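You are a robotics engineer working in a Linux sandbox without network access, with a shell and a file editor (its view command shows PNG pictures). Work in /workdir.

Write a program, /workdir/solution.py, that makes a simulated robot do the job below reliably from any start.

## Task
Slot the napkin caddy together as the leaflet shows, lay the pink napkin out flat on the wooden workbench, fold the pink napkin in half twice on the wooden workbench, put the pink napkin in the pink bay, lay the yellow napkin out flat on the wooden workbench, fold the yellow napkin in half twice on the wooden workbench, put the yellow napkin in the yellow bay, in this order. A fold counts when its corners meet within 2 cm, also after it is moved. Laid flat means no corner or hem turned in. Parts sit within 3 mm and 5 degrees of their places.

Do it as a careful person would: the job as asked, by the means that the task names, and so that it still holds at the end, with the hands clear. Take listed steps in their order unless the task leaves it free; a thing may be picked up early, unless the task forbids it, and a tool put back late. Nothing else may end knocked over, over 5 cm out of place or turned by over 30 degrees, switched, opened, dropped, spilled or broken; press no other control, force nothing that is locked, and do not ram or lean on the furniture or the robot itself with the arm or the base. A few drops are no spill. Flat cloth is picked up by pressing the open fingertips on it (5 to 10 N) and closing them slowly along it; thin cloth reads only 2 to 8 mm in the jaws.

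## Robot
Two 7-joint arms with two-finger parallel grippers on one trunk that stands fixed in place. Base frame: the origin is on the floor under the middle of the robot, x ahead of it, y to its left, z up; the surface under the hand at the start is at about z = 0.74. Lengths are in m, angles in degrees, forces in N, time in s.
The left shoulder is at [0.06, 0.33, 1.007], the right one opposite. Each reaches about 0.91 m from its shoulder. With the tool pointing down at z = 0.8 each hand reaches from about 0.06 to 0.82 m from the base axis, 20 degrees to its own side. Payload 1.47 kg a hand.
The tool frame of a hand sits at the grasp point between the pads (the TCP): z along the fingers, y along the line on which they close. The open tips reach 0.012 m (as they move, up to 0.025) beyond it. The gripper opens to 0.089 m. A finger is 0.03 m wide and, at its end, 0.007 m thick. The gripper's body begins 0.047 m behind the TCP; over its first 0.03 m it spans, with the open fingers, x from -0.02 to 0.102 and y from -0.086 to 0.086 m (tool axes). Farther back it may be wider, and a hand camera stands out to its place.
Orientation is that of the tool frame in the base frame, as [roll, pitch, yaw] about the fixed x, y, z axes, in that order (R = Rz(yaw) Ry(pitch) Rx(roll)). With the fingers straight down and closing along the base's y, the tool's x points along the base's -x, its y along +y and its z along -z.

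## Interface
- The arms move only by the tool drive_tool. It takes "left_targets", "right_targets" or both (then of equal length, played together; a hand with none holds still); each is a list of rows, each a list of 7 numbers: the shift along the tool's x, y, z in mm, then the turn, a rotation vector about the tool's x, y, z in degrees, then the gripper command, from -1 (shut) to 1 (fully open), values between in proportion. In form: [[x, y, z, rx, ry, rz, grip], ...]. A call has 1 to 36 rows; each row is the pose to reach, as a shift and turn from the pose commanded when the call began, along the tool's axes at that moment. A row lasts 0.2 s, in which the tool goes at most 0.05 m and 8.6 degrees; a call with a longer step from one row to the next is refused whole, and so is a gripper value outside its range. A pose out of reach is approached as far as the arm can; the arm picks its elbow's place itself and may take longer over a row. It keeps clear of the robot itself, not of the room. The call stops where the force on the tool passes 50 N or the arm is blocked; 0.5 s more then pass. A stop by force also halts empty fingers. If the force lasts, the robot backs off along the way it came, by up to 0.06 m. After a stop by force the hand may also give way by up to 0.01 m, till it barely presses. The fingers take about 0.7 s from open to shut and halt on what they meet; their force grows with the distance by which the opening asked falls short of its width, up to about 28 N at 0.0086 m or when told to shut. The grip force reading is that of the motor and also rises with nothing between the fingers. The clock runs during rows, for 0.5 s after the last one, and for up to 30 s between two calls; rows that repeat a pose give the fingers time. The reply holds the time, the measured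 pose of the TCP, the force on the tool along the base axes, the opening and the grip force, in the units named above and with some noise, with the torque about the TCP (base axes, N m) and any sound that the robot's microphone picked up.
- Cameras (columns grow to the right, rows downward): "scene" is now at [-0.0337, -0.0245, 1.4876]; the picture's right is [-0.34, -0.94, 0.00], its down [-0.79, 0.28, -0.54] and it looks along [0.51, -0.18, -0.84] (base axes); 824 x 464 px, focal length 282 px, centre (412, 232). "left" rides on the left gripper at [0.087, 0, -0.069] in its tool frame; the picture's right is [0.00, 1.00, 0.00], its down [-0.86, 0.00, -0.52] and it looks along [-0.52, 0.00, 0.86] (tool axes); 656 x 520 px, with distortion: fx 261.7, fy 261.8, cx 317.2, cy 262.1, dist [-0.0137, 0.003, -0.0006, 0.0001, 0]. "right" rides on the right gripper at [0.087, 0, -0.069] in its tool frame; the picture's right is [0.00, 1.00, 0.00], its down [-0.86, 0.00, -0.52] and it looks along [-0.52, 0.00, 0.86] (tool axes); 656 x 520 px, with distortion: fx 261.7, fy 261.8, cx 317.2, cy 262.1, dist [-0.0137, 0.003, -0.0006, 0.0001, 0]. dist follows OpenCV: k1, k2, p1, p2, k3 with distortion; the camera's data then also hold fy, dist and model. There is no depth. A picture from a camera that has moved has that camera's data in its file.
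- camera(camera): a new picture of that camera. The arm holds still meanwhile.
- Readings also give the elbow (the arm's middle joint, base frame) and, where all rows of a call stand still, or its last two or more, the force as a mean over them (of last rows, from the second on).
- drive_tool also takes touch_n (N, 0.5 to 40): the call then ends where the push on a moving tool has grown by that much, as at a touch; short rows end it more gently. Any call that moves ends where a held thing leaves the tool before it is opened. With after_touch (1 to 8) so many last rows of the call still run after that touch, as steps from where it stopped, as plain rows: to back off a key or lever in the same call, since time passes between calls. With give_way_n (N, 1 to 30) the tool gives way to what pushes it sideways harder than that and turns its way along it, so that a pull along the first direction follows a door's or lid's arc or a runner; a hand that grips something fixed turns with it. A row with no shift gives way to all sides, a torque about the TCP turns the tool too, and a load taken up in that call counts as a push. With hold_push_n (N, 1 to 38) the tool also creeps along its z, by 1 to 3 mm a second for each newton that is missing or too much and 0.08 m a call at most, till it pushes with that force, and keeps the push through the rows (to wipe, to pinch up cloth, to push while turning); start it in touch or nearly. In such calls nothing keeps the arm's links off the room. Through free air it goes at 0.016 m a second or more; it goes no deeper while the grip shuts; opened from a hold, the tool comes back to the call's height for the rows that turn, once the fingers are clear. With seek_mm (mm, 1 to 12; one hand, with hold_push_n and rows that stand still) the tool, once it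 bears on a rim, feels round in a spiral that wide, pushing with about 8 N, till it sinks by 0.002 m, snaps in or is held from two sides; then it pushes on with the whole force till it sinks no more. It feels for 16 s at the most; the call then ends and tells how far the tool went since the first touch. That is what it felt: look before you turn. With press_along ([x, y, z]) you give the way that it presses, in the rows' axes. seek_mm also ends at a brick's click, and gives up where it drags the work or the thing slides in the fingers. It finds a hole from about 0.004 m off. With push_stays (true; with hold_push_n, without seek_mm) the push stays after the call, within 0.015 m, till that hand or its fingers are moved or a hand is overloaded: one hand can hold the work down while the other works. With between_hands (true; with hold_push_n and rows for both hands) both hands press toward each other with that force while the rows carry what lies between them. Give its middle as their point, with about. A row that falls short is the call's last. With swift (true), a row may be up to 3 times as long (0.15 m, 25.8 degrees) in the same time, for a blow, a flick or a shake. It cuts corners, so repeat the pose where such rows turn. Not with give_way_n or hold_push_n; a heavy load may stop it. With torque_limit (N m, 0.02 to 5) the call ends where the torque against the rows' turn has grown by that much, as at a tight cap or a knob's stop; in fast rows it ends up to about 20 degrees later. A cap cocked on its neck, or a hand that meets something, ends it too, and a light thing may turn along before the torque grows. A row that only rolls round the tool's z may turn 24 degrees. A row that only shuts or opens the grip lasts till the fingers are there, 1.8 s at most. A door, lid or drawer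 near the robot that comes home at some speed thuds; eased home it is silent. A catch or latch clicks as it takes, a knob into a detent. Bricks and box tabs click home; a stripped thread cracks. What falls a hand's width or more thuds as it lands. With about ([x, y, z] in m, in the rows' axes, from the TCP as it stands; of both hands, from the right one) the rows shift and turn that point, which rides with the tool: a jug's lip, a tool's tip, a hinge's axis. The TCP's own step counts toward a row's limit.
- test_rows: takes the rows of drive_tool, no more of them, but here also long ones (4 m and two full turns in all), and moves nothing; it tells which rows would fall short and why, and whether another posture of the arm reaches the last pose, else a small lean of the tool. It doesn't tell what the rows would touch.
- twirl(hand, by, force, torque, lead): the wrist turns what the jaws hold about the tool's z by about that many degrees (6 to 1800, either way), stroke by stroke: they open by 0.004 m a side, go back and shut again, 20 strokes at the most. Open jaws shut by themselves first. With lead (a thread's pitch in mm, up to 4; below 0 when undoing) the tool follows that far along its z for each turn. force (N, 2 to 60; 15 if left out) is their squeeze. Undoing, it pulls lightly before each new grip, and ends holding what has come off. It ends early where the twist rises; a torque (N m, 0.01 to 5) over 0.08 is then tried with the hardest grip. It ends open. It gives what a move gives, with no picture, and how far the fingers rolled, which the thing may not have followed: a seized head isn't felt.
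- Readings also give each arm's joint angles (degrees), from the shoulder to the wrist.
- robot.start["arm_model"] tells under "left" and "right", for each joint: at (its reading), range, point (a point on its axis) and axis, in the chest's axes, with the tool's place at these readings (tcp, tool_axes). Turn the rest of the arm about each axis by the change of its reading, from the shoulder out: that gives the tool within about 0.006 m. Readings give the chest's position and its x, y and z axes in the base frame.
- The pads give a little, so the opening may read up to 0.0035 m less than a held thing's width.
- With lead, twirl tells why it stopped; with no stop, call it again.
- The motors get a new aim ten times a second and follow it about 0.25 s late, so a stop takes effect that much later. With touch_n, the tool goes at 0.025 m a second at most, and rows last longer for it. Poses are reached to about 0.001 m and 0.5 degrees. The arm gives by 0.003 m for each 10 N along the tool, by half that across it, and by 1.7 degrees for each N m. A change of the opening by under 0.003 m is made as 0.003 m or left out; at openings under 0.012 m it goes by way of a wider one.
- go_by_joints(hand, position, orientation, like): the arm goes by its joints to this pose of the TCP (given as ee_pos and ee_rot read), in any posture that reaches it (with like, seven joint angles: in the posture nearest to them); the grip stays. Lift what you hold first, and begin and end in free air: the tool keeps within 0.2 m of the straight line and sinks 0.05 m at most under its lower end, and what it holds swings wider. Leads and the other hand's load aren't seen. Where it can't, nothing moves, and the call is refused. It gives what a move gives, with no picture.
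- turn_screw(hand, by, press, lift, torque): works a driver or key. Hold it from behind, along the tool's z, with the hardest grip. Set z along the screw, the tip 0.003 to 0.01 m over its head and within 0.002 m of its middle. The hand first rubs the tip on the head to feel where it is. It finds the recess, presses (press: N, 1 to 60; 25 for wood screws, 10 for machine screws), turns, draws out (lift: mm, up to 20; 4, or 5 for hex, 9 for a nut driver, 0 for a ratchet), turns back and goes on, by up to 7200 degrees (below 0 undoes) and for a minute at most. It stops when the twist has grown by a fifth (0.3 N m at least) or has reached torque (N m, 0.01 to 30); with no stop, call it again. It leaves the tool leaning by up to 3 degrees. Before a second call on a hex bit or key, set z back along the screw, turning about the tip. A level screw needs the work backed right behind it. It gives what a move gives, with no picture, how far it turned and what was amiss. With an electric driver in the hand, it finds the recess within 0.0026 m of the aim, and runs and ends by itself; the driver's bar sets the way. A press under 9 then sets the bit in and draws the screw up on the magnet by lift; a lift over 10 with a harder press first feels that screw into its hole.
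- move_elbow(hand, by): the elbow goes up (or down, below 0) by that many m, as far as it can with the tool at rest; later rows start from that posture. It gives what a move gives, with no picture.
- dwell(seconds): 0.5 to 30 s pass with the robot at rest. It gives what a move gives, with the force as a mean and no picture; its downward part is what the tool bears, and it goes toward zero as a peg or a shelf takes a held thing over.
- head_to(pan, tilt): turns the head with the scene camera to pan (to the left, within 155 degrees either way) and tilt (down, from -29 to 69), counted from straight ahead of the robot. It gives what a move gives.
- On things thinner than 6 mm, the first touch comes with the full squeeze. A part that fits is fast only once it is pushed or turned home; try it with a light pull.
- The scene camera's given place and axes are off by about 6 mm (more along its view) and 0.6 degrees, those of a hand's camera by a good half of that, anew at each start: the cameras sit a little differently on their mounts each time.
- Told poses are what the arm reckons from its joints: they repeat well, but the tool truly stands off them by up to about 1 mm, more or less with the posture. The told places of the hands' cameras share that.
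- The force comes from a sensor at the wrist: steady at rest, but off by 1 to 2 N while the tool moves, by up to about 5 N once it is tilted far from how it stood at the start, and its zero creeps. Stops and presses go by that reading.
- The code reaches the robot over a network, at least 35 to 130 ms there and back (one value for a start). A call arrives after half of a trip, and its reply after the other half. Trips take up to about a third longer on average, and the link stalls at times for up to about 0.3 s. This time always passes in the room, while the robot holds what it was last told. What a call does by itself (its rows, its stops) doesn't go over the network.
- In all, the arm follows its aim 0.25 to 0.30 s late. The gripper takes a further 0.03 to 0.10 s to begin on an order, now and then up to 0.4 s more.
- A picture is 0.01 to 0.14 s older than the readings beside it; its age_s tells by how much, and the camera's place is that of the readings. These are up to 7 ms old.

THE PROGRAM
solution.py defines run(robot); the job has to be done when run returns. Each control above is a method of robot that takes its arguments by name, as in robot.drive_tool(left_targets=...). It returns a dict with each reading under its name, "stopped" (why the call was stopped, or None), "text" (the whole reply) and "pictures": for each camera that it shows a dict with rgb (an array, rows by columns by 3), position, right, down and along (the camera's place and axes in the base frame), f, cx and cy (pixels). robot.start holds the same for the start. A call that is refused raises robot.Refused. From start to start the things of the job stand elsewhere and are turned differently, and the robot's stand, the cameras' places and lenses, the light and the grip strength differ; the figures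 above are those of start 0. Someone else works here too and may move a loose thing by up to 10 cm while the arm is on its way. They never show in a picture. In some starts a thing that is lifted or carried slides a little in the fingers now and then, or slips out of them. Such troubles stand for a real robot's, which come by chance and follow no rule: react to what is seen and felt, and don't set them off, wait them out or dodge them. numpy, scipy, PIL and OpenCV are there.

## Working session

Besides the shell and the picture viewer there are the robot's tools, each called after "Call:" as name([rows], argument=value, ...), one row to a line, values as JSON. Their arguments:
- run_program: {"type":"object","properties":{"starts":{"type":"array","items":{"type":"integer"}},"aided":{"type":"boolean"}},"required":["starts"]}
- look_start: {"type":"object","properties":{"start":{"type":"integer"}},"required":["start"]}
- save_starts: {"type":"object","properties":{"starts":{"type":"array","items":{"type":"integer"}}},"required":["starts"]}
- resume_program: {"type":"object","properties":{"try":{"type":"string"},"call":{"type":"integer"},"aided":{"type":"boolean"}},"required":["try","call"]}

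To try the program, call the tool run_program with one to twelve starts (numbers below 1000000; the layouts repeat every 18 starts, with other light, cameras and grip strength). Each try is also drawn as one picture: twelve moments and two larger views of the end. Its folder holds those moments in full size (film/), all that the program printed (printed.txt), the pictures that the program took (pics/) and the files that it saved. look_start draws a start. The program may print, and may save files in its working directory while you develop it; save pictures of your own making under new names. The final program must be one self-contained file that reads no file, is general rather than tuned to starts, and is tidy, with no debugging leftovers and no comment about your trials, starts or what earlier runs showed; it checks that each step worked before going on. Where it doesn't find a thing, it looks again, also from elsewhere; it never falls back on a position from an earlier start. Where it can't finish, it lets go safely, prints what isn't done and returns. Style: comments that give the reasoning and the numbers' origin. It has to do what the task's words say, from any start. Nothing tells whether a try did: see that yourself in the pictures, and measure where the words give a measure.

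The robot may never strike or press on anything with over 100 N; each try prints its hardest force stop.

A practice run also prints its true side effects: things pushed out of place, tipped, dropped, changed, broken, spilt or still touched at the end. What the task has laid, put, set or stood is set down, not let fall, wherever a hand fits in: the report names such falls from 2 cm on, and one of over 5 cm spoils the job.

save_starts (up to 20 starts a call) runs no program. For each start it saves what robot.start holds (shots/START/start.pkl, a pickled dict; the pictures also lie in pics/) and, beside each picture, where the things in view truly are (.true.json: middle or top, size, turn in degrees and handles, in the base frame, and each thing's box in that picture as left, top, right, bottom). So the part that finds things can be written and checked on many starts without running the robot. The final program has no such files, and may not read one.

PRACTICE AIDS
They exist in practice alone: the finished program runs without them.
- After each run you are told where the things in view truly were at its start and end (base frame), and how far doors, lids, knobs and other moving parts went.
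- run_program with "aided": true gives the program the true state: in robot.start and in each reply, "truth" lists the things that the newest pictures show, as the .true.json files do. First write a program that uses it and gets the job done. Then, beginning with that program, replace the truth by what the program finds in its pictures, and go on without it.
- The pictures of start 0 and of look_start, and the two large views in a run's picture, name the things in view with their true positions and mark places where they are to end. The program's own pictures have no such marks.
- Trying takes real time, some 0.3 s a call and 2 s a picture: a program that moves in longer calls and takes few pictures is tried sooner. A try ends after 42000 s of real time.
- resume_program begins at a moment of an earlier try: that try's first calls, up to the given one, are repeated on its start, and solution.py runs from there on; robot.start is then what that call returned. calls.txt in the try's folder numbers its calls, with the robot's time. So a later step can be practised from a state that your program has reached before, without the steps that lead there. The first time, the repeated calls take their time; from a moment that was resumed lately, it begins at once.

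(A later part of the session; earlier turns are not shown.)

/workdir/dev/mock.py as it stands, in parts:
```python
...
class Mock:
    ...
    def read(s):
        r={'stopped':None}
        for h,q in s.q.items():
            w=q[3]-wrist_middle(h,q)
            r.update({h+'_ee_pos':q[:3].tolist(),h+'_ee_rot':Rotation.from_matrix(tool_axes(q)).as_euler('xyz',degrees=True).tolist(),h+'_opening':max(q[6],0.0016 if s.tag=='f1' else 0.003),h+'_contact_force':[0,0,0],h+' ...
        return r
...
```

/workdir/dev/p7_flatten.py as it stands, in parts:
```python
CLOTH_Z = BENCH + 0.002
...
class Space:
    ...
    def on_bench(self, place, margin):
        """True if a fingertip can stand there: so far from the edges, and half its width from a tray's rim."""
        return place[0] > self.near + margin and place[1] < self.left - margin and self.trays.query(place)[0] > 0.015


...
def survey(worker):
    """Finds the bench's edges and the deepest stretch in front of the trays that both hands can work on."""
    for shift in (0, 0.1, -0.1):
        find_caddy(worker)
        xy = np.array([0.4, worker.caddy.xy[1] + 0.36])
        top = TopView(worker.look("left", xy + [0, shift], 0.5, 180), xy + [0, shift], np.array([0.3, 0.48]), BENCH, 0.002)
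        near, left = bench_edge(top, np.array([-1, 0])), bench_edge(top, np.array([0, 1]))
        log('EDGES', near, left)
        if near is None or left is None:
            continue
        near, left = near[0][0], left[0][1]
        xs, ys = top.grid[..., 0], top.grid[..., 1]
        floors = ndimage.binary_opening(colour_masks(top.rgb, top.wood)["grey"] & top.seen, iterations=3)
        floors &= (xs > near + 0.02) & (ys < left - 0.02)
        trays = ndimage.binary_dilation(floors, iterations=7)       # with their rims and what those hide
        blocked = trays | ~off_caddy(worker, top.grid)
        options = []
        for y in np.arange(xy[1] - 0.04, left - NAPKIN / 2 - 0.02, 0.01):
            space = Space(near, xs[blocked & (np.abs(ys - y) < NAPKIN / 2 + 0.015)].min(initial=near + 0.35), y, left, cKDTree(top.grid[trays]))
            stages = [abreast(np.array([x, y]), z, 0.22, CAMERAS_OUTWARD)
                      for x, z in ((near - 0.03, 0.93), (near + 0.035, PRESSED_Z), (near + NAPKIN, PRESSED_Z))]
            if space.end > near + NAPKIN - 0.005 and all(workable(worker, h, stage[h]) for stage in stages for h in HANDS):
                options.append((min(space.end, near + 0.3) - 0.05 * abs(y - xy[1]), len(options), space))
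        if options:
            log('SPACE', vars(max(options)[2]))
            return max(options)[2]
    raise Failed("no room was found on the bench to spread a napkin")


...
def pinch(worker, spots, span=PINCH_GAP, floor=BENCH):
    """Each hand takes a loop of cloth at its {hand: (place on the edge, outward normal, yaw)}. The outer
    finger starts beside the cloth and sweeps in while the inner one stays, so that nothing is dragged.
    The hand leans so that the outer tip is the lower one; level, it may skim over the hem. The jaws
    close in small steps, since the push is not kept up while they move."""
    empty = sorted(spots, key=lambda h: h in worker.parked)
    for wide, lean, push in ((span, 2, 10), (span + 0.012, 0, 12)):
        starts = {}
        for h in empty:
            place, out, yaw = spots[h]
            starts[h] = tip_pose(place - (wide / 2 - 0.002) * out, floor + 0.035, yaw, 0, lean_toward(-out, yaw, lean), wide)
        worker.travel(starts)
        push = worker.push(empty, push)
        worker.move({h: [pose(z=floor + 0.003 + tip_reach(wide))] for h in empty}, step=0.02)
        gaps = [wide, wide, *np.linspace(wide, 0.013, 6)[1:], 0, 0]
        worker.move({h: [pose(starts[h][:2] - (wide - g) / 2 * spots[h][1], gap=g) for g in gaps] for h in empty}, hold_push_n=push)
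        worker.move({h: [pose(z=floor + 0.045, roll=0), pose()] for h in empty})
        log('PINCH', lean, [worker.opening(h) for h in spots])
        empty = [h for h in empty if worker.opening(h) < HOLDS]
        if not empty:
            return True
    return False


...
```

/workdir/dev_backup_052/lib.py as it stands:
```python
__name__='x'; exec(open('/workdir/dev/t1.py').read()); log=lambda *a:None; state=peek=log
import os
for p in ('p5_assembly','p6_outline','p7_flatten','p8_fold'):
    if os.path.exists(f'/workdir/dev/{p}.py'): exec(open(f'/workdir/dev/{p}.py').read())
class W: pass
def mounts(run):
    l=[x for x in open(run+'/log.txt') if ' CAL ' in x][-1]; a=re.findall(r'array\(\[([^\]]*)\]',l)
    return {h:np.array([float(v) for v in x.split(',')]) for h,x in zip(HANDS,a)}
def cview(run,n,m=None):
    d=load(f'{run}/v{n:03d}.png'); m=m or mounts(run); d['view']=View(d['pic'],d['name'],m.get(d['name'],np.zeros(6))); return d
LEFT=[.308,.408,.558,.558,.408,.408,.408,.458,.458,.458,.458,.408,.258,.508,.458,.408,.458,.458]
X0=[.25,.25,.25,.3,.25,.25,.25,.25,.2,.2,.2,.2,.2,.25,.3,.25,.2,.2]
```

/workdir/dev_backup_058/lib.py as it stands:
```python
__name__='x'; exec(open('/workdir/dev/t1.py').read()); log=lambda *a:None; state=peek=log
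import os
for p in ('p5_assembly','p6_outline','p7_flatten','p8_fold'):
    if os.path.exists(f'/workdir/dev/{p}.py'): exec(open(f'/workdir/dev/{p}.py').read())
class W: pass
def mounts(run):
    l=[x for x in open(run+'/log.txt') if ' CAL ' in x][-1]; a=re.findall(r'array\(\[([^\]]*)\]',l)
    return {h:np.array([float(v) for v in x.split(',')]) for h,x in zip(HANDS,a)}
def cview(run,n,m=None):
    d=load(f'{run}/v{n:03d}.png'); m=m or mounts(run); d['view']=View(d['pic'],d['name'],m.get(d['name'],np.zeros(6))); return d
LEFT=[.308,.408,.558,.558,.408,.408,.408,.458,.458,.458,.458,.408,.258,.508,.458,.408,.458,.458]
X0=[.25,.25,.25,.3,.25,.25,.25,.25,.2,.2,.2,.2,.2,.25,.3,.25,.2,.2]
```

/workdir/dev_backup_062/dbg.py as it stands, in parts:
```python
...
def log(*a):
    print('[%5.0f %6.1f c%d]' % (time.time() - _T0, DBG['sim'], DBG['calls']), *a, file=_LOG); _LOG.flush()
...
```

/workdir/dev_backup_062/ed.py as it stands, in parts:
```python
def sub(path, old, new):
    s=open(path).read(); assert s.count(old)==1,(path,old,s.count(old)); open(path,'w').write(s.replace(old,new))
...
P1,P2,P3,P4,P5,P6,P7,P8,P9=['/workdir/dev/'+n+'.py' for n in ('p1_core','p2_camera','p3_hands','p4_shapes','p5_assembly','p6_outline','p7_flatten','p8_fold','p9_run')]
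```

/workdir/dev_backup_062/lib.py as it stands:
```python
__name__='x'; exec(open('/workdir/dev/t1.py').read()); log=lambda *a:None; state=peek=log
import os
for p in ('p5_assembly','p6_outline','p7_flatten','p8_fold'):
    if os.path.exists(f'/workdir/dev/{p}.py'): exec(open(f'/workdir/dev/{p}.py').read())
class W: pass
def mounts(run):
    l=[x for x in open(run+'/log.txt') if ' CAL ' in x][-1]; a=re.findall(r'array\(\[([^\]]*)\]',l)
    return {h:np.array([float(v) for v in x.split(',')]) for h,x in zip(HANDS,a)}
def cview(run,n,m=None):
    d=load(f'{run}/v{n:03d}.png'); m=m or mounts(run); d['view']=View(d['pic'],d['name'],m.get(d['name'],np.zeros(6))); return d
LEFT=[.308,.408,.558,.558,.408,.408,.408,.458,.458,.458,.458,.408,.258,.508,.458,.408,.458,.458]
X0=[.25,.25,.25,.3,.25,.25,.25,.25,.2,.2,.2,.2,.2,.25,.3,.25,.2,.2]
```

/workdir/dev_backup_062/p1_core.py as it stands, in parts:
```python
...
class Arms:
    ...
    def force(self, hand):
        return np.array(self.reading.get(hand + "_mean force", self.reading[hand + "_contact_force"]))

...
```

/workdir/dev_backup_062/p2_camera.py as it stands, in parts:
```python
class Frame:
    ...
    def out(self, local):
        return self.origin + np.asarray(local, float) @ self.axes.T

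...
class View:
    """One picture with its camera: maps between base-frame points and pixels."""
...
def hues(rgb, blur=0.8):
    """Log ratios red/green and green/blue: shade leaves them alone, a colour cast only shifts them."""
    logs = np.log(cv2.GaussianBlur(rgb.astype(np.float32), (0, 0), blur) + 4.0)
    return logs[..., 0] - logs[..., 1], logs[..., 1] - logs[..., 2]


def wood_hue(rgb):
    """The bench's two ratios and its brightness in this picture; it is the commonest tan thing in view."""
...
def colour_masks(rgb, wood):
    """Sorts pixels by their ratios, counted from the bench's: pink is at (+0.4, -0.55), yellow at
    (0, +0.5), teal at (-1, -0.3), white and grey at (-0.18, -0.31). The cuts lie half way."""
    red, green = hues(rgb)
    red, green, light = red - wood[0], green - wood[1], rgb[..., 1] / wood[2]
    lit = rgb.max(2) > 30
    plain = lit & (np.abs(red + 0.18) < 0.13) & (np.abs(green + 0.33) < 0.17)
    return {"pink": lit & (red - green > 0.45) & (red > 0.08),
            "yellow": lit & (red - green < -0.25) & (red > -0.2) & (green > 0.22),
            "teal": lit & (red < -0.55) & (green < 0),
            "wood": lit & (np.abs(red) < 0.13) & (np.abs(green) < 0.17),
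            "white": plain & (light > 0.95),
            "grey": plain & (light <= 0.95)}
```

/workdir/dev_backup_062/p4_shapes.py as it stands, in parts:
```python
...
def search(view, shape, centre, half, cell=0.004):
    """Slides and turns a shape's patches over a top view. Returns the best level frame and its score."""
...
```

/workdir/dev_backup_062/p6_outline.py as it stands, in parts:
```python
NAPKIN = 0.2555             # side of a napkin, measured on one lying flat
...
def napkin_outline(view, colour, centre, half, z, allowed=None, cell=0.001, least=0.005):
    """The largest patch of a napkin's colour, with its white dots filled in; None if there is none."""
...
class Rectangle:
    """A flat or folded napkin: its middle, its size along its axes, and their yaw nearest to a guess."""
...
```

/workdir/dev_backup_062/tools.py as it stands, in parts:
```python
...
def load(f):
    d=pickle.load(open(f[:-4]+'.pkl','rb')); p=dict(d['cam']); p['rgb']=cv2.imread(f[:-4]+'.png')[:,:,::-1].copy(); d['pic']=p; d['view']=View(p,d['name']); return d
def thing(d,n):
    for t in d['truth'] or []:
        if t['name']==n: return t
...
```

```bash
cd /workdir; awk '/pic v165/,/pic v168/' runs/063_start177/log.txt | cut -c1-330 | sed 's/  */ /g'; grep -h SPACE runs/063_start177/log.txt; python3 - <<'EOF'
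import pickle
for n in (164,165,166,167):
    d=pickle.load(open(f'/workdir/runs/063_start177/v{n}.pkl','rb')); print(n,[t for t in d['truth'] if 'tray' in t['name']])
EOF
```

```text
[12093 2481.2 c1310] pic v165 left
[12094 2481.2 c1310] STATE seen area 0.459 open 0.46 top 0.773 d [134, 212, 211, 49, 235, 86] [[0.476, 0.291, 0.754], [0.368, 0.211, 0.749], [0.516, 0.059, 0.742], [0.441, 0.257, 0.749]] 
[12094 2481.2 c1310] RECT [0.4573 0.2183] -4.5 [153.2 232.6] [17.5 35.9 4.7 52.2] 36.4 43.5 spans [ 77. 98. 227. 92.] far 280.2
[12094 2481.2 c1310] RECT [0.4573 0.2183] -4.5 [153.2 232.6] [17.5 35.9 4.7 52.2] 36.4 43.5 spans [ 77. 98. 227. 92.] far 280.2
[12094 2481.2 c1310] PAIR 0.8849067961023257 0 
[12094 2481.2 c1310] ONE 0.0 left [0.5245 0.0613] 71.634554352722 [np.float64(9.589311125575222), np.float64(8.776134521702787)] 200.59341169806376 -20.59341169806379
[12104 2484.2 c1311] {'hand': 'left', 'position': [0.5191339939871176, 0.07543487353350199, 0.93], 'orientation': [-178.0, 0.0, 20.593411698063758], 'like': [np.float64(29.00601342097103), 20, 0, 100, 0, 70, np.float64(49.599425119034805)]} l[0.5189, 0.0752, 0.9299][-178.0, 0.0, 20.8] F[-0.5, 0.1, 0.1] o0.0888 j7=52 
[12109 2486.0 c1312] l[0.5189, 0.0755, 0.8005][-178.0, 0.0, 20.7] F[-0.3, -0.1, 0.1] o0.0359 j7=54 
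[12115 2487.1 c1313] l[0.5212, 0.071, 0.7741][-178.7, -0.4, 20.5] F[-2.3, -3.0, 9.1] o0.0366 j7=54 
[12126 2488.0 c1314] l[0.521, 0.0716, 0.7736][-178.9, -0.6, 19.9] F[-1.0, -6.6, 16.1] o0.0381 j7=54 
[12161 2490.7 c1315] {'hold_push_n': 10.1} l[0.512, 0.0961, 0.7755][-177.9, -0.4, 20.4] F[-1.0, 0.5, 1.7] o0.0004 j7=53 stopped in row 9 (left hand): the held thing left the tool; the commanded pose is now the measured one
[12171 2491.8 c1316] l[0.5122, 0.0958, 0.784][-179.8, -0.3, 20.3] F[-0.6, -0.2, -0.6] o0.0007 j7=51 
[12171 2491.8 c1316] PINCH 2 [0.0007]
[12184 2496.4 c1317] l[0.4065, 0.4783, 1.1197][179.9, 0.0, 0.0] F[-0.3, -0.1, 0.0] o0.0007 j7=-16 
[12195 2500.9 c1318] l[0.4058, 0.0802, 0.7851][179.9, 0.0, 0.0] F[-0.4, -0.2, -0.1] o0.0004 j7=39 
[12197 2502.2 c1319] l[0.4058, 0.0802, 0.7851][179.9, 0.0, 0.0] F[-0.54, -0.07, -0.11] o0.0448 j7=39 
[12204 2504.2 c1320] l[0.4055, 0.0799, 0.8794][179.9, 0.0, 0.0] F[-0.4, -0.1, -0.1] o0.0448 j7=36 
[12207 2505.3 c1321] l[0.4054, 0.0796, 0.9293][179.9, 0.0, 0.1] F[-0.5, 0.1, -0.2] o0.0448 j7=35 
[12211 2507.0 c1322] {'hand': 'left', 'position': [0.32623109161793923, 0.2091386835470521, 1.0531977238019026], 'orientation': [180.0, -13.000000000000005, -1.2722218725854067e-14], 'like': [np.float64(24.416692676202054), 20, 0, 100, 0, 70, np.float64(24.416692676202047)]} l[0.3256, 0.2097, 1.053][179.8, -13.3, 0.3] F[-0.3,
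[12215 2508.3 c1323] l[0.3267, 0.2086, 1.0531][180.0, -13.0, 0.0] F[-0.58, 0.0, -0.34] o0.0888 j7=28 
[12217 2508.3 c1324] pic v166 left
[12217 2508.3 c1324] STATE seen area 0.459 open 0.46 top 0.77 d [138, 196, 198, 52, 223, 86] [[0.481, 0.291, 0.756], [0.368, 0.211, 0.749], [0.504, 0.069, 0.749], [0.441, 0.257, 0.749]] 
[12217 2508.3 c1324] PAIR 0.6744330859770845 0 
[12217 2508.3 c1324] TWO STRAIGHT {'left': (array([0.5312, 0.3261]), array([ 0.9216, -0.388 ]), np.float64(247.16791844091864)), 'right': (array([0.5226, 0.0849]), array([ 0.8895, -0.4569]), np.float64(-297.189925026326))} {'left': np.float64(270.0), 'right': np.float64(-270.0)} -2.029565305739453
[12223 2511.5 c1325] {'hand': 'left', 'position': [0.5199738421439158, 0.3308107213451084, 0.93], 'orientation': [-178.0, 0.0, 67.1679184409186], 'like': [np.float64(-0.10098588023816149), 20, 0, 100, 0, 70, np.float64(67.06693256068047)]} l[0.5194, 0.3302, 0.9308][-178.0, 0.1, 67.0] F[-0.4, -0.1, 0.0] o0.0888 j7=68 
[12243 2517.5 c1326] {'hand': 'right', 'position': [0.5118153590402439, 0.09042192353373951, 0.93], 'orientation': [178.0, 0.0, -117.18992502632598], 'like': [np.float64(42.93870852993592), 20, 0, 100, 0, 70, np.float64(160.12863355626195)]} r[0.5119, 0.0911, 0.9306][177.9, 0.1, -117.2] F[-1.0, -0.1, -0.1] o0.0451 j7=153 
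[12253 2520.2 c1327] l[0.5208, 0.3315, 0.8001][-178.0, 0.1, 67.0] F[-0.7, -0.1, -0.1] o0.0300 j7=68 r[0.5114, 0.0901, 0.7997][177.9, 0.0, -117.1] F[-0.9, -0.2, -0.4] o0.0303 j7=150 
[12261 2521.3 c1328] l[0.5203, 0.3311, 0.7679][-178.0, 0.1, 67.0] F[-0.4, 0.0, 0.4] o0.0300 j7=68 r[0.5157, 0.0891, 0.775][178.4, 0.4, -117.4] F[-0.1, -3.2, 10.0] o0.0311 j7=150 
[12272 2522.2 c1329] l[0.5202, 0.3308, 0.7682][-178.0, 0.1, 67.0] F[-0.6, 0.1, 0.4] o0.0300 j7=68 r[0.5175, 0.0883, 0.7737][179.0, 0.3, -117.4] F[3.2, -7.0, 16.6] o0.0326 j7=150 
[12314 2524.6 c1330] {'hold_push_n': 9.75} l[0.5097, 0.3358, 0.7683][-178.5, 0.1, 67.2] F[0.3, -1.3, 10.6] o0.0033 j7=67 r[0.4915, 0.1038, 0.7743][177.7, 0.7, -116.6] F[-0.4, 1.8, 11.8] o0.0041 j7=151 
[12333 2525.7 c1331] l[0.5064, 0.3364, 0.7786][-179.4, -0.1, 67.2] F[-0.5, -0.2, -0.2] o0.0022 j7=66 r[0.4888, 0.0997, 0.7754][179.7, -0.3, -117.0] F[-0.5, 0.1, 0.0] o0.0000 j7=153 stopped in row 2 (right hand): the held thing left the tool; the commanded pose is now the measured one
[12333 2525.7 c1331] PINCH 2 [0.0022, 0.0]
[12359 2527.2 c1332] r[0.4889, 0.0989, 0.9303][179.8, -0.3, -117.0] F[-0.7, 0.0, -0.5] o0.0000 j7=156 
[12386 2529.1 c1333] r[0.5062, 0.0938, 0.7996][-180.0, -0.3, -116.9] F[-0.5, -0.2, -0.2] o0.0422 j7=152 
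[12401 2530.1 c1334] r[0.5069, 0.0942, 0.7693][-179.9, -0.1, -117.0] F[-1.7, -1.6, 4.6] o0.0425 j7=152 
[12442 2532.6 c1335] {'hold_push_n': 11.8} r[0.492, 0.1027, 0.771][-179.5, 0.6, -117.4] F[4.1, -2.4, 9.7] o0.0067 j7=154 
[12466 2533.8 c1336] r[0.4861, 0.1028, 0.7763][179.4, 0.1, -117.0] F[-0.5, 0.0, -1.5] o0.0067 j7=153 
[12486 2534.7 c1337] r[0.4921, 0.1024, 0.7851][180.0, 0.6, -117.6] F[-0.6, -0.3, -2.1] o0.0067 j7=154 
[12486 2534.7 c1337] PINCH 0 [0.0022, 0.0067]
[12544 2538.3 c1338] l[0.3475, 0.3191, 1.0497][180.0, -0.1, 90.0] F[-0.3, 0.2, -0.1] o0.0022 j7=92 r[0.3478, 0.0901, 1.0505][179.9, -0.1, -90.3] F[-0.8, 0.1, -0.2] o0.0015 j7=145 
[12574 2540.6 c1339] {'touch_n': 2} l[0.3479, 0.3337, 1.0497][180.0, -0.1, 90.0] F[-0.5, -0.2, -0.1] o0.0022 j7=90 r[0.3477, 0.0755, 1.0497][179.9, -0.1, -90.3] F[-0.8, 0.2, -0.3] o0.0015 j7=144 
[12574 2540.6 c1339] WIDTH 0.2532 [0.0022, 0.0015]
[12650 2546.7 c1340] l[0.4874, 0.3188, 0.7901][180.0, -0.1, 90.0] F[-0.8, 0.0, -0.5] o0.0022 j7=92 r[0.4884, 0.0663, 0.7909][179.9, 0.0, -89.8] F[-0.8, -0.1, -0.3] o0.0015 j7=127 
[12666 2548.0 c1341] l[0.4874, 0.3188, 0.7902][179.9, -0.1, 90.0] F[-0.57, 0.06, -0.2] o0.0451 j7=92 r[0.4883, 0.0664, 0.7909][179.9, 0.0, -89.8] F[-0.69, -0.02, -0.2] o0.0444 j7=127 
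[12685 2550.0 c1342] l[0.4887, 0.3195, 0.8792][180.0, -0.1, 90.0] F[-0.5, 0.2, -0.2] o0.0451 j7=92 r[0.4884, 0.0663, 0.8806][179.9, 0.0, -89.8] F[-0.5, -0.1, -0.3] o0.0444 j7=128 
[12688 2551.1 c1343] r[0.488, 0.0658, 0.9301][-180.0, -0.1, -89.8] F[-0.7, 0.1, -0.4] o0.0444 j7=129 
[12702 2556.7 c1344] {'hand': 'right', 'position': [0.27, -0.55, 1.0], 'orientation': [180.0, 0.0, 70.00000000000003], 'like': [np.float64(-46.332219853869645), 20, 0, 100, 0, 70, np.float64(-116.33221985386965)]} r[0.27, -0.5502, 0.9999][-179.8, -0.2, 69.9] F[-0.5, -0.3, -0.3] o0.0444 j7=-115 
[12706 2558.0 c1345] r[0.2702, -0.5501, 0.9999][-179.8, -0.1, 69.9] F[-0.54, -0.06, -0.21] o0.0444 j7=-115 
[12709 2559.1 c1346] l[0.4877, 0.3194, 0.9297][179.9, -0.1, 90.0] F[-0.6, -0.2, -0.3] o0.0451 j7=91 
[12714 2561.1 c1347] {'hand': 'left', 'position': [0.32623109161793923, 0.2091386835470521, 1.0531977238019026], 'orientation': [180.0, -13.000000000000005, -1.2722218725854067e-14], 'like': [np.float64(24.416692676202054), 20, 0, 100, 0, 70, np.float64(24.416692676202047)]} l[0.326, 0.2096, 1.0535][180.0, -13.2, -0.1] F[-0.6
[12717 2562.4 c1348] l[0.3263, 0.2093, 1.0522][180.0, -13.1, 0.0] F[-0.5, 0.1, -0.5] o0.0888 j7=30 
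[12719 2562.4 c1349] pic v167 left
[12719 2562.4 c1349] STATE seen area 0.507 open 0.5 top 0.783 d [170, 229, 211, 76, 248, 101] [[0.466, 0.287, 0.783], [0.319, 0.208, 0.75], [0.477, 0.041, 0.751], [0.414, 0.243, 0.748]] 
[12719 2562.4 c1349] PAIR 1.2406217255487897 1 
[12719 2562.4 c1349] TWO FLIP {'left': (array([0.3386, 0.2022]), array([-0.9188, -0.3946]), np.float64(293.24282607944934)), 'right': (array([0.4706, 0.0727]), array([-0.734 , -0.6792]), np.float64(-227.21889461440233))} {'left': np.float64(270.0), 'right': np.float64(-270.0)} 45.53766809031984
[12724 2565.6 c1350] {'hand': 'left', 'position': [0.34973955978737004, 0.20700201957451714, 0.93], 'orientation': [178.0, 1.2722218725854067e-14, 113.24282607944933], 'like': [np.float64(23.00181531267006), 20, 0, 100, 0, 70, np.float64(136.2446413921194)]} l[0.3496, 0.2072, 0.9288][178.0, -0.1, 113.5] F[-0.7, -0.1, 0.1] o0.
[12736 2570.5 c1351] {'hand': 'right', 'position': [0.47949089899712166, 0.08091391258111881, 0.93], 'orientation': [-178.0, -1.2722218725854067e-14, -47.218894614402345], 'like': [np.float64(44.40823121266044), 20, 0, 100, 0, 70, np.float64(91.62712582706277)]} r[0.4793, 0.0815, 0.93][-178.2, -0.1, -47.2] F[-0.8, 0.0, -0.3] 
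[12741 2572.5 c1352] l[0.3497, 0.2068, 0.7997][178.0, -0.1, 113.4] F[-0.7, -0.3, -0.1] o0.0303 j7=137 r[0.4796, 0.0812, 0.7994][-178.0, -0.1, -47.2] F[-0.7, -0.1, -0.2] o0.0303 j7=91 
[12748 2573.8 c1353] l[0.3495, 0.2071, 0.7679][178.0, -0.1, 113.4] F[-0.4, -0.3, 0.0] o0.0303 j7=139 r[0.486, 0.0872, 0.7822][-175.8, 0.0, -47.2] F[3.7, 3.7, 15.1] o0.0326 j7=91 
[12756 2574.7 c1354] l[0.3499, 0.207, 0.7681][178.0, -0.1, 113.4] F[-1.0, -0.2, 0.0] o0.0303 j7=139 r[0.4798, 0.0809, 0.7764][-178.6, -0.1, -47.2] F[-0.8, -0.7, 29.6] o0.0344 j7=90 
[12776 2576.3 c1355] {'hold_push_n': 9.85} l[0.3539, 0.2065, 0.7671][178.1, 0.3, 113.1] F[-0.8, -0.1, 0.6] o0.0196 j7=138 r[0.4765, 0.0787, 0.7779][-179.7, -0.2, -47.2] F[-1.5, -0.8, 2.9] o0.0207 j7=91 stopped in row 5 (right hand): the held thing left the tool; the commanded pose is now the measured one
[12788 2577.9 c1356] l[0.3538, 0.2065, 0.7847][-179.9, 0.2, 113.2] F[-0.5, -0.2, -0.3] o0.0000 j7=134 r[0.4769, 0.0792, 0.7862][-179.8, -0.3, -47.2] F[-0.1, 0.5, 4.5] o0.0000 j7=91 
[12788 2577.9 c1356] PINCH 2 [0.0, 0.0]
[12794 2579.5 c1357] l[0.3538, 0.2065, 0.9296][-179.9, 0.2, 113.2] F[-0.7, -0.3, -0.5] o0.0000 j7=132 r[0.4766, 0.0784, 0.9286][-180.0, -0.2, -47.2] F[-0.7, 0.2, 0.0] o0.0000 j7=91 
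[12799 2581.4 c1358] l[0.3557, 0.2097, 0.7999][-179.9, 0.2, 113.1] F[-0.4, 0.0, 0.0] o0.0422 j7=132 r[0.4841, 0.0854, 0.7983][-180.0, 0.1, -47.2] F[-0.8, -0.1, -0.1] o0.0414 j7=90 
[12805 2582.5 c1359] l[0.3557, 0.2095, 0.7667][-179.9, 0.2, 113.2] F[-0.4, -0.4, 0.5] o0.0422 j7=134 r[0.4907, 0.0916, 0.7807][-178.1, 0.1, -47.2] F[4.5, 4.7, 14.0] o0.0444 j7=90 
[12823 2583.9 c1360] l[0.3559, 0.2095, 0.7667][-179.9, 0.2, 113.2] F[-0.5, 0.0, -0.1] o0.0422 j7=134 r[0.4794, 0.0822, 0.7677][178.7, 0.3, -47.3] F[-6.4, -3.5, 22.3] o0.0496 j7=90 
[12856 2586.3 c1361] {'hold_push_n': 11.95} l[0.3774, 0.217, 0.7658][-180.0, 0.2, 113.1] F[-2.1, -1.9, 9.2] o0.0019 j7=132 r[0.4983, 0.0985, 0.7774][178.2, 0.1, -47.5] F[-5.8, -3.8, 15.8] o0.0196 j7=91 
[12869 2587.4 c1362] l[0.3757, 0.2182, 0.7801][-179.9, 0.0, 113.2] F[-0.4, -0.5, -0.2] o0.0019 j7=132 r[0.4982, 0.098, 0.7778][179.6, 0.0, -47.0] F[-2.8, -0.4, 5.2] o0.0189 j7=90 
[12887 2588.8 c1363] l[0.3774, 0.2167, 0.7852][179.7, 0.3, 113.2] F[-0.4, -0.1, -0.6] o0.0019 j7=132 r[0.5003, 0.0982, 0.7862][-179.3, 0.0, -47.6] F[-0.5, 0.4, 0.6] o0.0000 j7=91 stopped in row 1 (right hand): the held thing left the tool; the commanded pose is now the measured one
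[12887 2588.8 c1363] PINCH 0 [0.0019, 0.0]
[12898 2590.1 c1364] l[0.3773, 0.2167, 0.7851][179.7, 0.3, 113.2] F[-0.53, -0.08, -0.42] o0.0444 j7=132 r[0.5002, 0.098, 0.7859][-179.3, 0.1, -47.6] F[-0.78, -0.14, 0.36] o0.0448 j7=91 
[12902 2591.4 c1365] l[0.377, 0.2168, 0.8802][179.6, 0.4, 113.2] F[-0.6, -0.5, -0.4] o0.0444 j7=130 r[0.5001, 0.0978, 0.8804][-179.3, 0.0, -47.6] F[-0.4, -0.3, -0.3] o0.0448 j7=91 
[12905 2592.4 c1366] r[0.5008, 0.098, 0.9294][-179.3, 0.1, -47.6] F[-0.6, -0.1, -0.4] o0.0448 j7=91 
[12919 2597.3 c1367] {'hand': 'right', 'position': [0.27, -0.55, 1.0], 'orientation': [180.0, 0.0, 70.00000000000003], 'like': [np.float64(-46.332219853869645), 20, 0, 100, 0, 70, np.float64(-116.33221985386965)]} r[0.27, -0.55, 1.0003][179.9, -0.1, 69.7] F[-0.4, 0.0, 0.0] o0.0448 j7=-115 
[12922 2598.6 c1368] r[0.27, -0.5501, 1.0][179.9, -0.1, 70.2] F[-0.6, 0.1, -0.2] o0.0448 j7=-115 
[12924 2599.7 c1369] l[0.3773, 0.2165, 0.9306][179.6, 0.4, 113.2] F[-0.2, -0.3, 0.1] o0.0444 j7=129 
[12931 2602.5 c1370] {'hand': 'left', 'position': [0.3592464641527483, 0.20496427021009556, 1.0531977238019026], 'orientation': [180.0, -13.000000000000005, -1.2722218725854067e-14], 'like': [np.float64(22.676892999529784), 20, 0, 100, 0, 70, np.float64(22.676892999529798)]} l[0.3596, 0.2048, 1.0532][180.0, -13.1, -0.1] F[-1.
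[12934 2604.2 c1371] l[0.3596, 0.205, 1.0529][180.0, -13.1, -0.1] F[-0.49, -0.01, -0.32] o0.0888 j7=27 
[12936 2604.2 c1372] pic v168 left
[  988  346.3 c213] SPACE {'near': np.float64(0.249), 'end': np.float64(0.558), 'y': np.float64(0.20937734181817744), 'left': np.float64(0.41037734985351565), 'trays': <scipy.spatial._ckdtree.cKDTree object at 0x7fe9eaf79540>, 'other_napkin': inf, 'release': np.float64(0.48949999999999994), 'middle': array([0.3967, 0.2094])}
[ 9534 2075.8 c1118] SPACE {'near': np.float64(0.24772966450452805), 'end': np.float64(0.556), 'y': np.float64(0.2091386835470521), 'left': np.float64(0.410138671875), 'trays': <scipy.spatial._ckdtree.cKDTree object at 0x7fe9eaf79460>, 'other_napkin': inf, 'release': np.float64(0.488229664504528), 'middle': array([0.3955, 0.2091])}
164 [{'name': 'narrow tray', 'centre': [0.482, -0.473, 0.747], 'size': [0.1, 0.39, 0.014], 'yaw': -89.0, 'tilt': 0, 'foot_top_z': [0.74, 0.754]}]
165 [{'name': 'narrow tray', 'centre': [0.482, -0.473, 0.747], 'size': [0.1, 0.39, 0.014], 'yaw': -89.0, 'tilt': 0, 'foot_top_z': [0.74, 0.754]}]
166 [{'name': 'narrow tray', 'centre': [0.482, -0.473, 0.747], 'size': [0.1, 0.39, 0.014], 'yaw': -89.0, 'tilt': 0, 'foot_top_z': [0.74, 0.754]}]
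167 [{'name': 'narrow tray', 'centre': [0.482, -0.473, 0.747], 'size': [0.1, 0.39, 0.014], 'yaw': -89.0, 'tilt': 0, 'foot_top_z': [0.74, 0.754]}, {'name': 'board tray', 'centre': [0.563, 0.083, 0.751], 'size': [0.2, 0.18, 0.022], 'yaw': -101.0, 'tilt': 0, 'foot_top_z': [0.74, 0.762]}]
```

```bash
cd /workdir; cp -r dev dev_backup_063; grep -n "^def \|^class " dev/p5_assembly.py dev/p4_shapes.py dev/p4b_stray.py; sed -n '/^def assemble/,$p' dev/p5_assembly.py; sed -n '/^def find_caddy/,/^def /p' dev/p5_assembly.py; sed -n '/^def calibrate/,/^def /p' dev/p5_assembly.py; cat dev/ed.py; cat dev/exp59.py | head -50
```

```text
dev/p5_assembly.py:9:def nearer_hand(xy):
dev/p5_assembly.py:13:def places_to_try(worker, shape, last=None):
dev/p5_assembly.py:25:def from_above(worker, frame, height, hand=None):
dev/p5_assembly.py:31:def base_in(view, guess):
dev/p5_assembly.py:45:def find_caddy(worker, hand=None):
dev/p5_assembly.py:55:def calibrate_cameras(worker):
dev/p5_assembly.py:72:def side_in(view, guess, *doubt):
dev/p5_assembly.py:77:def find_side(worker, twins):
dev/p5_assembly.py:90:def board_in(view, shape, guess, reach):
dev/p5_assembly.py:100:def find_board(worker, shape):
dev/p5_assembly.py:121:def find_stray(worker, shape, near, unlikely):
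dev/p5_assembly.py:133:def lies(frame):
dev/p5_assembly.py:137:def grip_pose(hand, shape, frame, flip, pitch, gap=0.0):
dev/p5_assembly.py:142:def sighting_place(caddy, shape, target, camera_side):
dev/p5_assembly.py:152:def choose_grip(caddy, shape, source, places):
dev/p5_assembly.py:168:class Carried:
dev/p5_assembly.py:194:def grab(worker, hand, shape, frame, grip, span):
dev/p5_assembly.py:208:def take_part(worker, hand, shape, frame, flip, pitch, in_tray):
dev/p5_assembly.py:229:def sight(part, place):
dev/p5_assembly.py:259:def caught_ends(shape, off):
dev/p5_assembly.py:267:def feel_in(part, seat):
dev/p5_assembly.py:297:def press_home(part, seat):
dev/p5_assembly.py:309:def standing_pose(worker, hand, frame, tool):
dev/p5_assembly.py:319:def stand(part):
dev/p5_assembly.py:332:def by_faces(shape, frame, way, along=0.0):
dev/p5_assembly.py:337:def by_edges(shape, frame, way, along):
dev/p5_assembly.py:345:def backed(hand, tool, mm, gap):
dev/p5_assembly.py:349:def set_level(worker, shape, frame, dice):
dev/p5_assembly.py:368:def set_upright(worker, shape, frame, dice):
dev/p5_assembly.py:412:def check_top(worker, hand, shape, place):
dev/p5_assembly.py:433:def fit_part(worker, shape, source, in_tray, place, hand, flip, pitch):
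dev/p5_assembly.py:451:def fit_all(worker, shape, spots, spacing):
dev/p5_assembly.py:489:def assemble(worker):
dev/p4_shapes.py:18:def box(x, y, half_x, half_y):
dev/p4_shapes.py:22:def edge(corners, height, contrast, spacing=0.004, closed=True):
dev/p4_shapes.py:34:class Shape:
dev/p4_shapes.py:41:class Part(Shape):
dev/p4_shapes.py:49:def side_shape():
dev/p4_shapes.py:63:def board_shape(name, height, contrast, in_tray=False):
dev/p4_shapes.py:95:def search(view, shape, centre, half, cell=0.004):
dev/p4_shapes.py:117:def edge_hits(view, shape, frame, reach):
dev/p4_shapes.py:136:def misses(view, frame, hits):
dev/p4_shapes.py:141:def fit(view, shape, frame, doubt=(20, 20, 0, 0, 0, 10), reaches=(0.008, 0.003, 0.0012)):
dev/p4_shapes.py:155:def calibrate(pictures, base):
dev/p4b_stray.py:3:def upper_face(shape, lying):
dev/p4b_stray.py:15:def stray_in(views, shape, near, unlikely):
def assemble(worker):
    """The leaflet's order: both sides with their grooves inward, both end boards, then the divider."""
    calibrate_cameras(worker)
    fit_all(worker, SIDE, [(0, -SIDE_Y, [0]), (0, SIDE_Y, [180])], 0.05)
    fit_all(worker, END_BOARD, [(END_X, 0, [90, -90]), (-END_X, 0, [90, -90])], BOARD_PITCH)
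    fit_all(worker, DIVIDER, [(0, 0, [90, -90])], BOARD_PITCH)
def find_caddy(worker, hand=None):
    for guess in places_to_try(worker, BASE, worker.caddy):
        view = from_above(worker, guess, 0.3, hand)
        found = base_in(view, guess)
        if found is not None:
            worker.caddy = found
            return view
    raise Failed("the caddy's base was not found")


def calibrate_cameras(worker):
def calibrate_cameras(worker):
    """Each hand looks at the base from several sides and heights, also off its middle, or a turn of the
    camera could not be told from a turn of the base. If it is moved meanwhile, the pictures disagree."""
    plan = {"left": ((-0.12, 0.1, 90, 0.32), (0.12, 0.12, 90, 0.32), (0, 0, 90, 0.18), (0, 0.05, 15, 0.3), (0, 0.15, 185, 0.28)),
            "right": ((0.12, 0, -90, 0.3), (-0.12, 0, -90, 0.3), (0, 0, -90, 0.18), (0, -0.12, -180, 0.28), (0, 0, -270, 0.28))}
    for _ in range(3):
        find_caddy(worker)
        views = [worker.look(hand, worker.caddy.xy + [x, y], height, yaw) for hand in HANDS for x, y, yaw, height in plan[hand]]
        base, mounts, strain = calibrate(views, worker.caddy)
        log('CAL', base.origin, base.yaw, mounts, strain)
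        if strain < 1.5:
            worker.mounts.update(mounts)
            worker.caddy = Frame.level(base.xy, BASE_Z, base.yaw)
            return
    raise Failed("the hand cameras could not be calibrated")


def side_in(view, guess, *doubt):
def sub(path, old, new):
    s=open(path).read(); assert s.count(old)==1,(path,old,s.count(old)); open(path,'w').write(s.replace(old,new))
def between(path, a, b, new):
    s=open(path).read(); i=s.index(a); j=s.index(b,i) if b else len(s); open(path,'w').write(s[:i]+new+s[j:])
P1,P2,P3,P4,P5,P6,P7,P8,P9=['/workdir/dev/'+n+'.py' for n in ('p1_core','p2_camera','p3_hands','p4_shapes','p5_assembly','p6_outline','p7_flatten','p8_fold','p9_run')]
# where do boards come to rest when they leave the fingers on the way?
_fit=fit_part
def fit_part(worker, shape, source, places):
    rng=np.random.default_rng(DBG['salt']+DBG['calls'])
    DBG['k']=DBG.get('k',0)+(shape is not SIDE)
    if shape is SIDE or (DBG['k']==1 and DBG['salt']%2): return _fit(worker, shape, source, places)
    targets = [place(worker.caddy) for place in places]
    target, hand, flip, pitch = choose_grip(worker.caddy, shape, source, targets)
    place = places[targets.index(target)]
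    part = take_part(worker, hand, shape, source, flip, pitch)
    if part is None: return None
    goal=part.pose_for(sighting_place(worker.caddy, shape, target, tool_axes(part.pose_for(target))[:, 0]))
    h=0.93 if shape is DIVIDER or rng.random()<0.4 else 0.875
    t=rng.uniform(0,0.9); here=worker.aim[hand].copy(); mid=here+t*(goal-here)
    worker.go(hand,pose(z=h),pose(mid,h,*mid[3:]),pose(goal,h,*goal[3:6],0.013),pose(),pose(),step=0.03)
    worker.go(hand,pose(z=1.0))
    v=worker.look(hand,(mid[:2]+goal[:2])/2,0.32,wound(hand,mid[:2],target.yaw+90,180))
    log('DROP',shape.name,hand,pitch,h,'t %.2f'%t,'from',mid[:2].round(3),'v',DBG['n'],'caddy',worker.caddy.xy.round(3),[(x['centre'],x['yaw'],x['tilt']) for x in DBG['truth'] if x['name']=='caddy '+shape.name])
    return place
def _run(robot):
    w=Worker(robot)
    try: assemble(w)
    except Failed as e: log('FAILED',e)
    w.park(*HANDS)
```

```bash
cd /workdir; cat > dev/n9.py <<'EOF'
import re,glob,numpy as np
R=[]
for f in sorted(glob.glob('runs/063*/log.txt')+glob.glob('runs/05[4678]*/log.txt')):
    L=open(f).read().split('\n')
    for i,l in enumerate(L):
        if ' PINCH ' in l:
            j=i
            while j>i-6 and 'hold_push_n' not in L[j]: j-=1
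            if 'hold_push_n' not in L[j]: continue
            for m in re.finditer(r'([lr])\[([^\]]*)\]\[[^\]]*\] F\[([^\]]*)\] o([\d.]+)',L[j-1]):
                z=float(m[2].split(',')[2]); F=float(m[3].split(',')[2]); o=float(m[4])
                R.append((round((z-0.743-np.interp(o,(0.02,0.04,0.06),(0.0257,0.0242,0.0214)))*1000,1),F,f[5:17],re.search(r'c\d+',L[j-1])[0]))
z=np.array([r[0] for r in R]); print(len(R),np.histogram(z,[-5,-1,0,1,2,3,4,5,7,30])); print([r for r in R if r[0]>2.5 or r[1]>5])
EOF
python3 dev/n9.py; for a in "056_start134 v076 v082" "057_start152 v039 v040" "057_start152 v058 v059"; do set -- $a; echo "== $a"; awk "/pic $2/,/pic $3/" runs/$1/log.txt | grep -E "SPACE|TWO|ONE|DRAG|PINCH|IRON|LIP |SPOILT|NOTE|STATE (FL|FO)|pic" | cut -c15-200 | tail -14; done
```

```text
2106 (array([   3,  747, 1295,   30,    5,    0,    2,    5,   18]), array([-5, -1,  0,  1,  2,  3,  4,  5,  7, 30]))
[(np.float64(14.0), 0.9, '054_start121', 'c766'), (np.float64(26.0), -0.7, '054_start125', 'c708'), (np.float64(2.2), 6.2, '054_start131', 'c220'), (np.float64(2.1), 6.7, '056_start132', 'c257'), (np.float64(6.8), 0.9, '056_start134', 'c543'), (np.float64(-1.9), 6.2, '056_start134', 'c746'), (np.float64(4.9), 18.2, '056_start134', 'c752'), (np.float64(-1.2), 11.7, '056_start134', 'c762'), (np.float64(28.0), -0.7, '056_start143', 'c390'), (np.float64(2.1), 5.5, '057_start150', 'c71'), (np.float64(7.5), 16.1, '057_start152', 'c403'), (np.float64(4.3), 13.0, '057_start152', 'c449'), (np.float64(6.1), 0.4, '057_start152', 'c549'), (np.float64(8.3), 28.5, '057_start152', 'c704'), (np.float64(8.8), 29.1, '057_start152', 'c724'), (np.float64(0.8), 7.4, '058_start165', 'c527'), (np.float64(1.5), 5.1, '058_start167', 'c243'), (np.float64(2.2), 6.8, '063_start168', 'c271'),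 (np.float64(14.2), -0.6, '063_start168', 'c707'), (np.float64(14.3), -0.4, '063_start169', 'c659'), (np.float64(27.0), -0.4, '063_start172', 'c348'), (np.float64(30.1), -0.2, '063_start172', 'c479'), (np.float64(29.2), -0.4, '063_start172', 'c1078'), (np.float64(14.7), 0.1, '063_start174', 'c730'), (np.float64(14.4), 0.2, '063_start176', 'c706'), (np.float64(14.2), 0.1, '063_start177', 'c544'), (np.float64(6.3), 16.1, '063_start177', 'c1314'), (np.float64(5.9), 16.6, '063_start177', 'c1329'), (np.float64(8.8), 29.6, '063_start177', 'c1354'), (np.float64(1.8), 22.3, '063_start177', 'c1360'), (np.float64(7.3), 15.9, '063_start177', 'c1377'), (np.float64(5.8), 15.1, '063_start177', 'c1397'), (np.float64(13.3), 0.6, '063_start178', 'c441'), (np.float64(13.8), 0.3, '063_start178', 'c1021'), (np.float64(14.0), 0.1, '063_start179', 'c869')]
== 056_start134 v076 v082
c727]    pic v076 right
c729]    pic v077 right
c733]    pic v078 right
c735]    pic v079 right
c740]    pic v080 left
c740] SPACE {'near': np.float64(0.199), 'end': np.float64(0.48000000000000004), 'y': np.float64(0.13167968610637432), 'left': np.float64(0.4586796875), 'other_napkin': inf, 'release': np
c743]    pic v081 left
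c743] ONE 0.0 left [0.5082 0.1271] 77.60327735060032 [np.float64(3.2747227320441112), np.float64(9.121999917355566)] 143.92363859265572 36.07636140734428
c748] PINCH 2 [0.0]
c754] PINCH 0 [0.0004]
c759]    pic v082 left
== 057_start152 v039 v040
c398]    pic v039 left
c398] TWO STRAIGHT {'left': (array([0.3529, 0.2952]), array([0.5057, 0.8627]), np.float64(329.62539516751303)), 'right': (array([0.4773, 0.1081]), array([0.8221, 0.5693]), np.float64(-23
c406] PINCH 2 [0.002, 0.002]
c418]    pic v040 left
== 057_start152 v058 v059
c699]    pic v058 left
c699] TWO STRAIGHT {'left': (array([0.4592, 0.2412]), array([0.9793, 0.2024]), np.float64(281.67599008166655)), 'right': (array([0.4739, 0.0102]), array([ 0.9999, -0.0128]), np.float64(-
c707] PINCH 2 [0.002, 0.0016]
c719]    pic v059 left
```

```bash
cd /workdir; python3 - <<'EOF'
exec(open('/workdir/dev/ed.py').read())
sub(P2,'''(0, +0.5), teal at (-1, -0.3), white and grey at (-0.18, -0.31). The cuts lie half way."""''',
 '''(0, +0.5), teal at (-1, -0.3), white and grey at (-0.18, -0.31). The cuts lie half way. In bright
    light yellow clips in red and green, which takes it as far as (-0.3, +0.3)."""''')
sub(P2,'(red > -0.2) & (green > 0.22)','(red > -0.4) & (green > 0.22)')
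sub(P7,'''so far from the edges, and half its width from a tray's rim."""''','''so far from the edges, and with its corners clear of a tray's rim."""''')
sub(P7,'self.trays.query(place)[0] > 0.015','self.trays.query(place)[0] > 0.019')
sub(P7,'trays = ndimage.binary_dilation(floors, iterations=7)       # with their rims and what those hide',
       'trays = ndimage.maximum_filter(floors, 15)          # with their rims and what those hide')
sub(P7,'''        gaps = [wide, wide, *np.linspace''','''        if any(worker.force(h)[2] > push for h in empty):       # cloth yields, so a finger stands on a rim
            log('NOTE rim')
            return False
        gaps = [wide, wide, *np.linspace''')
EOF
cat > dev/n10.py <<'EOF'
exec(open('/workdir/dev/lib.py').read())
# effect of the wider yellow rule on all kinds of pictures, and its tolerance of more light
rng=np.random.default_rng(0); F=sorted(glob.glob('runs/063*/v*.png')); bad=[]
for f in rng.choice(F,300,replace=False):
    im=cv2.imread(f)[:,:,::-1]; w=wood_hue(im); r,g=hues(im); r=r-w[0]; g=g-w[1]
    new=colour_masks(im,w)['yellow']&(r<=-0.2); new=ndimage.binary_opening(new)
    if new.sum()>30: bad.append((f[5:],int(new.sum())))
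print(bad)
for r,col,ns in (('063_start173','yellow',(83,88,111)),('063_start173','pink',(44,59)),('063_start179','yellow',(90,110)),('063_start170','yellow',(104,111))):
  r='runs/'+r; m=mounts(r)
  for n in ns:
    d=cview(r,n,m); T=thing(d,col+' napkin'); out=[]
    for gain in (1,1.1,1.2,1.3):
        p=dict(d['pic']); p['rgb']=np.clip(p['rgb']*gain,0,255).astype(np.uint8); v=View(p,d['name'],m[d['name']])
        o=napkin_outline(v,col,np.array(T['centre'][:2]),0.2,CLOTH_Z); R=o and Rectangle(o,0)
        out.append(o and (round(o.area/NAPKIN**2,3),round(R.dent*1000),round(R.bulge*1000)))
    print(r[-3:],col,n,out)
EOF
python3 dev/n10.py
```

```text
[('063_start173/v093.png', 3041), ('063_start175/v098.png', 1969), ('063_start173/v088.png', 3470), ('063_start173/v113.png', 2586), ('063_start173/v102.png', 6356), ('063_start173/v086.png', 89)]
173 yellow 83 [(np.float64(0.706), 49, 27), (np.float64(0.691), 48, 28), (np.float64(0.415), 98, 18), None]
173 yellow 88 [(np.float64(0.974), 11, 4), (np.float64(0.971), 10, 4), (np.float64(0.886), 71, 14), (np.float64(0.505), 71, 18)]
173 yellow 111 [(np.float64(0.751), 11, 17), (np.float64(0.748), 10, 16), (np.float64(0.551), 96, 17), (np.float64(0.318), 90, 39)]
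173 pink 44 [(np.float64(0.969), 13, 2), (np.float64(0.919), 32, 14), (np.float64(0.273), 63, 11), None]
173 pink 59 [(np.float64(0.994), 4, 3), (np.float64(0.953), 47, 9), (np.float64(0.338), 89, 11), None]
179 yellow 90 [(np.float64(0.942), 13, 3), (np.float64(0.943), 13, 3), (np.float64(0.942), 13, 3), (np.float64(0.938), 12, 3)]
179 yellow 110 [(np.float64(0.973), 3, 5), (np.float64(0.974), 3, 5), (np.float64(0.973), 3, 5), (np.float64(0.964), 8, 5)]
170 yellow 104 [(np.float64(0.966), 16, 4), (np.float64(0.967), 16, 4), (np.float64(0.967), 16, 4), (np.float64(0.967), 16, 4)]
170 yellow 111 [(np.float64(0.977), 7, 4), (np.float64(0.978), 7, 4), (np.float64(0.979), 7, 5), (np.float64(0.978), 7, 5)]
```

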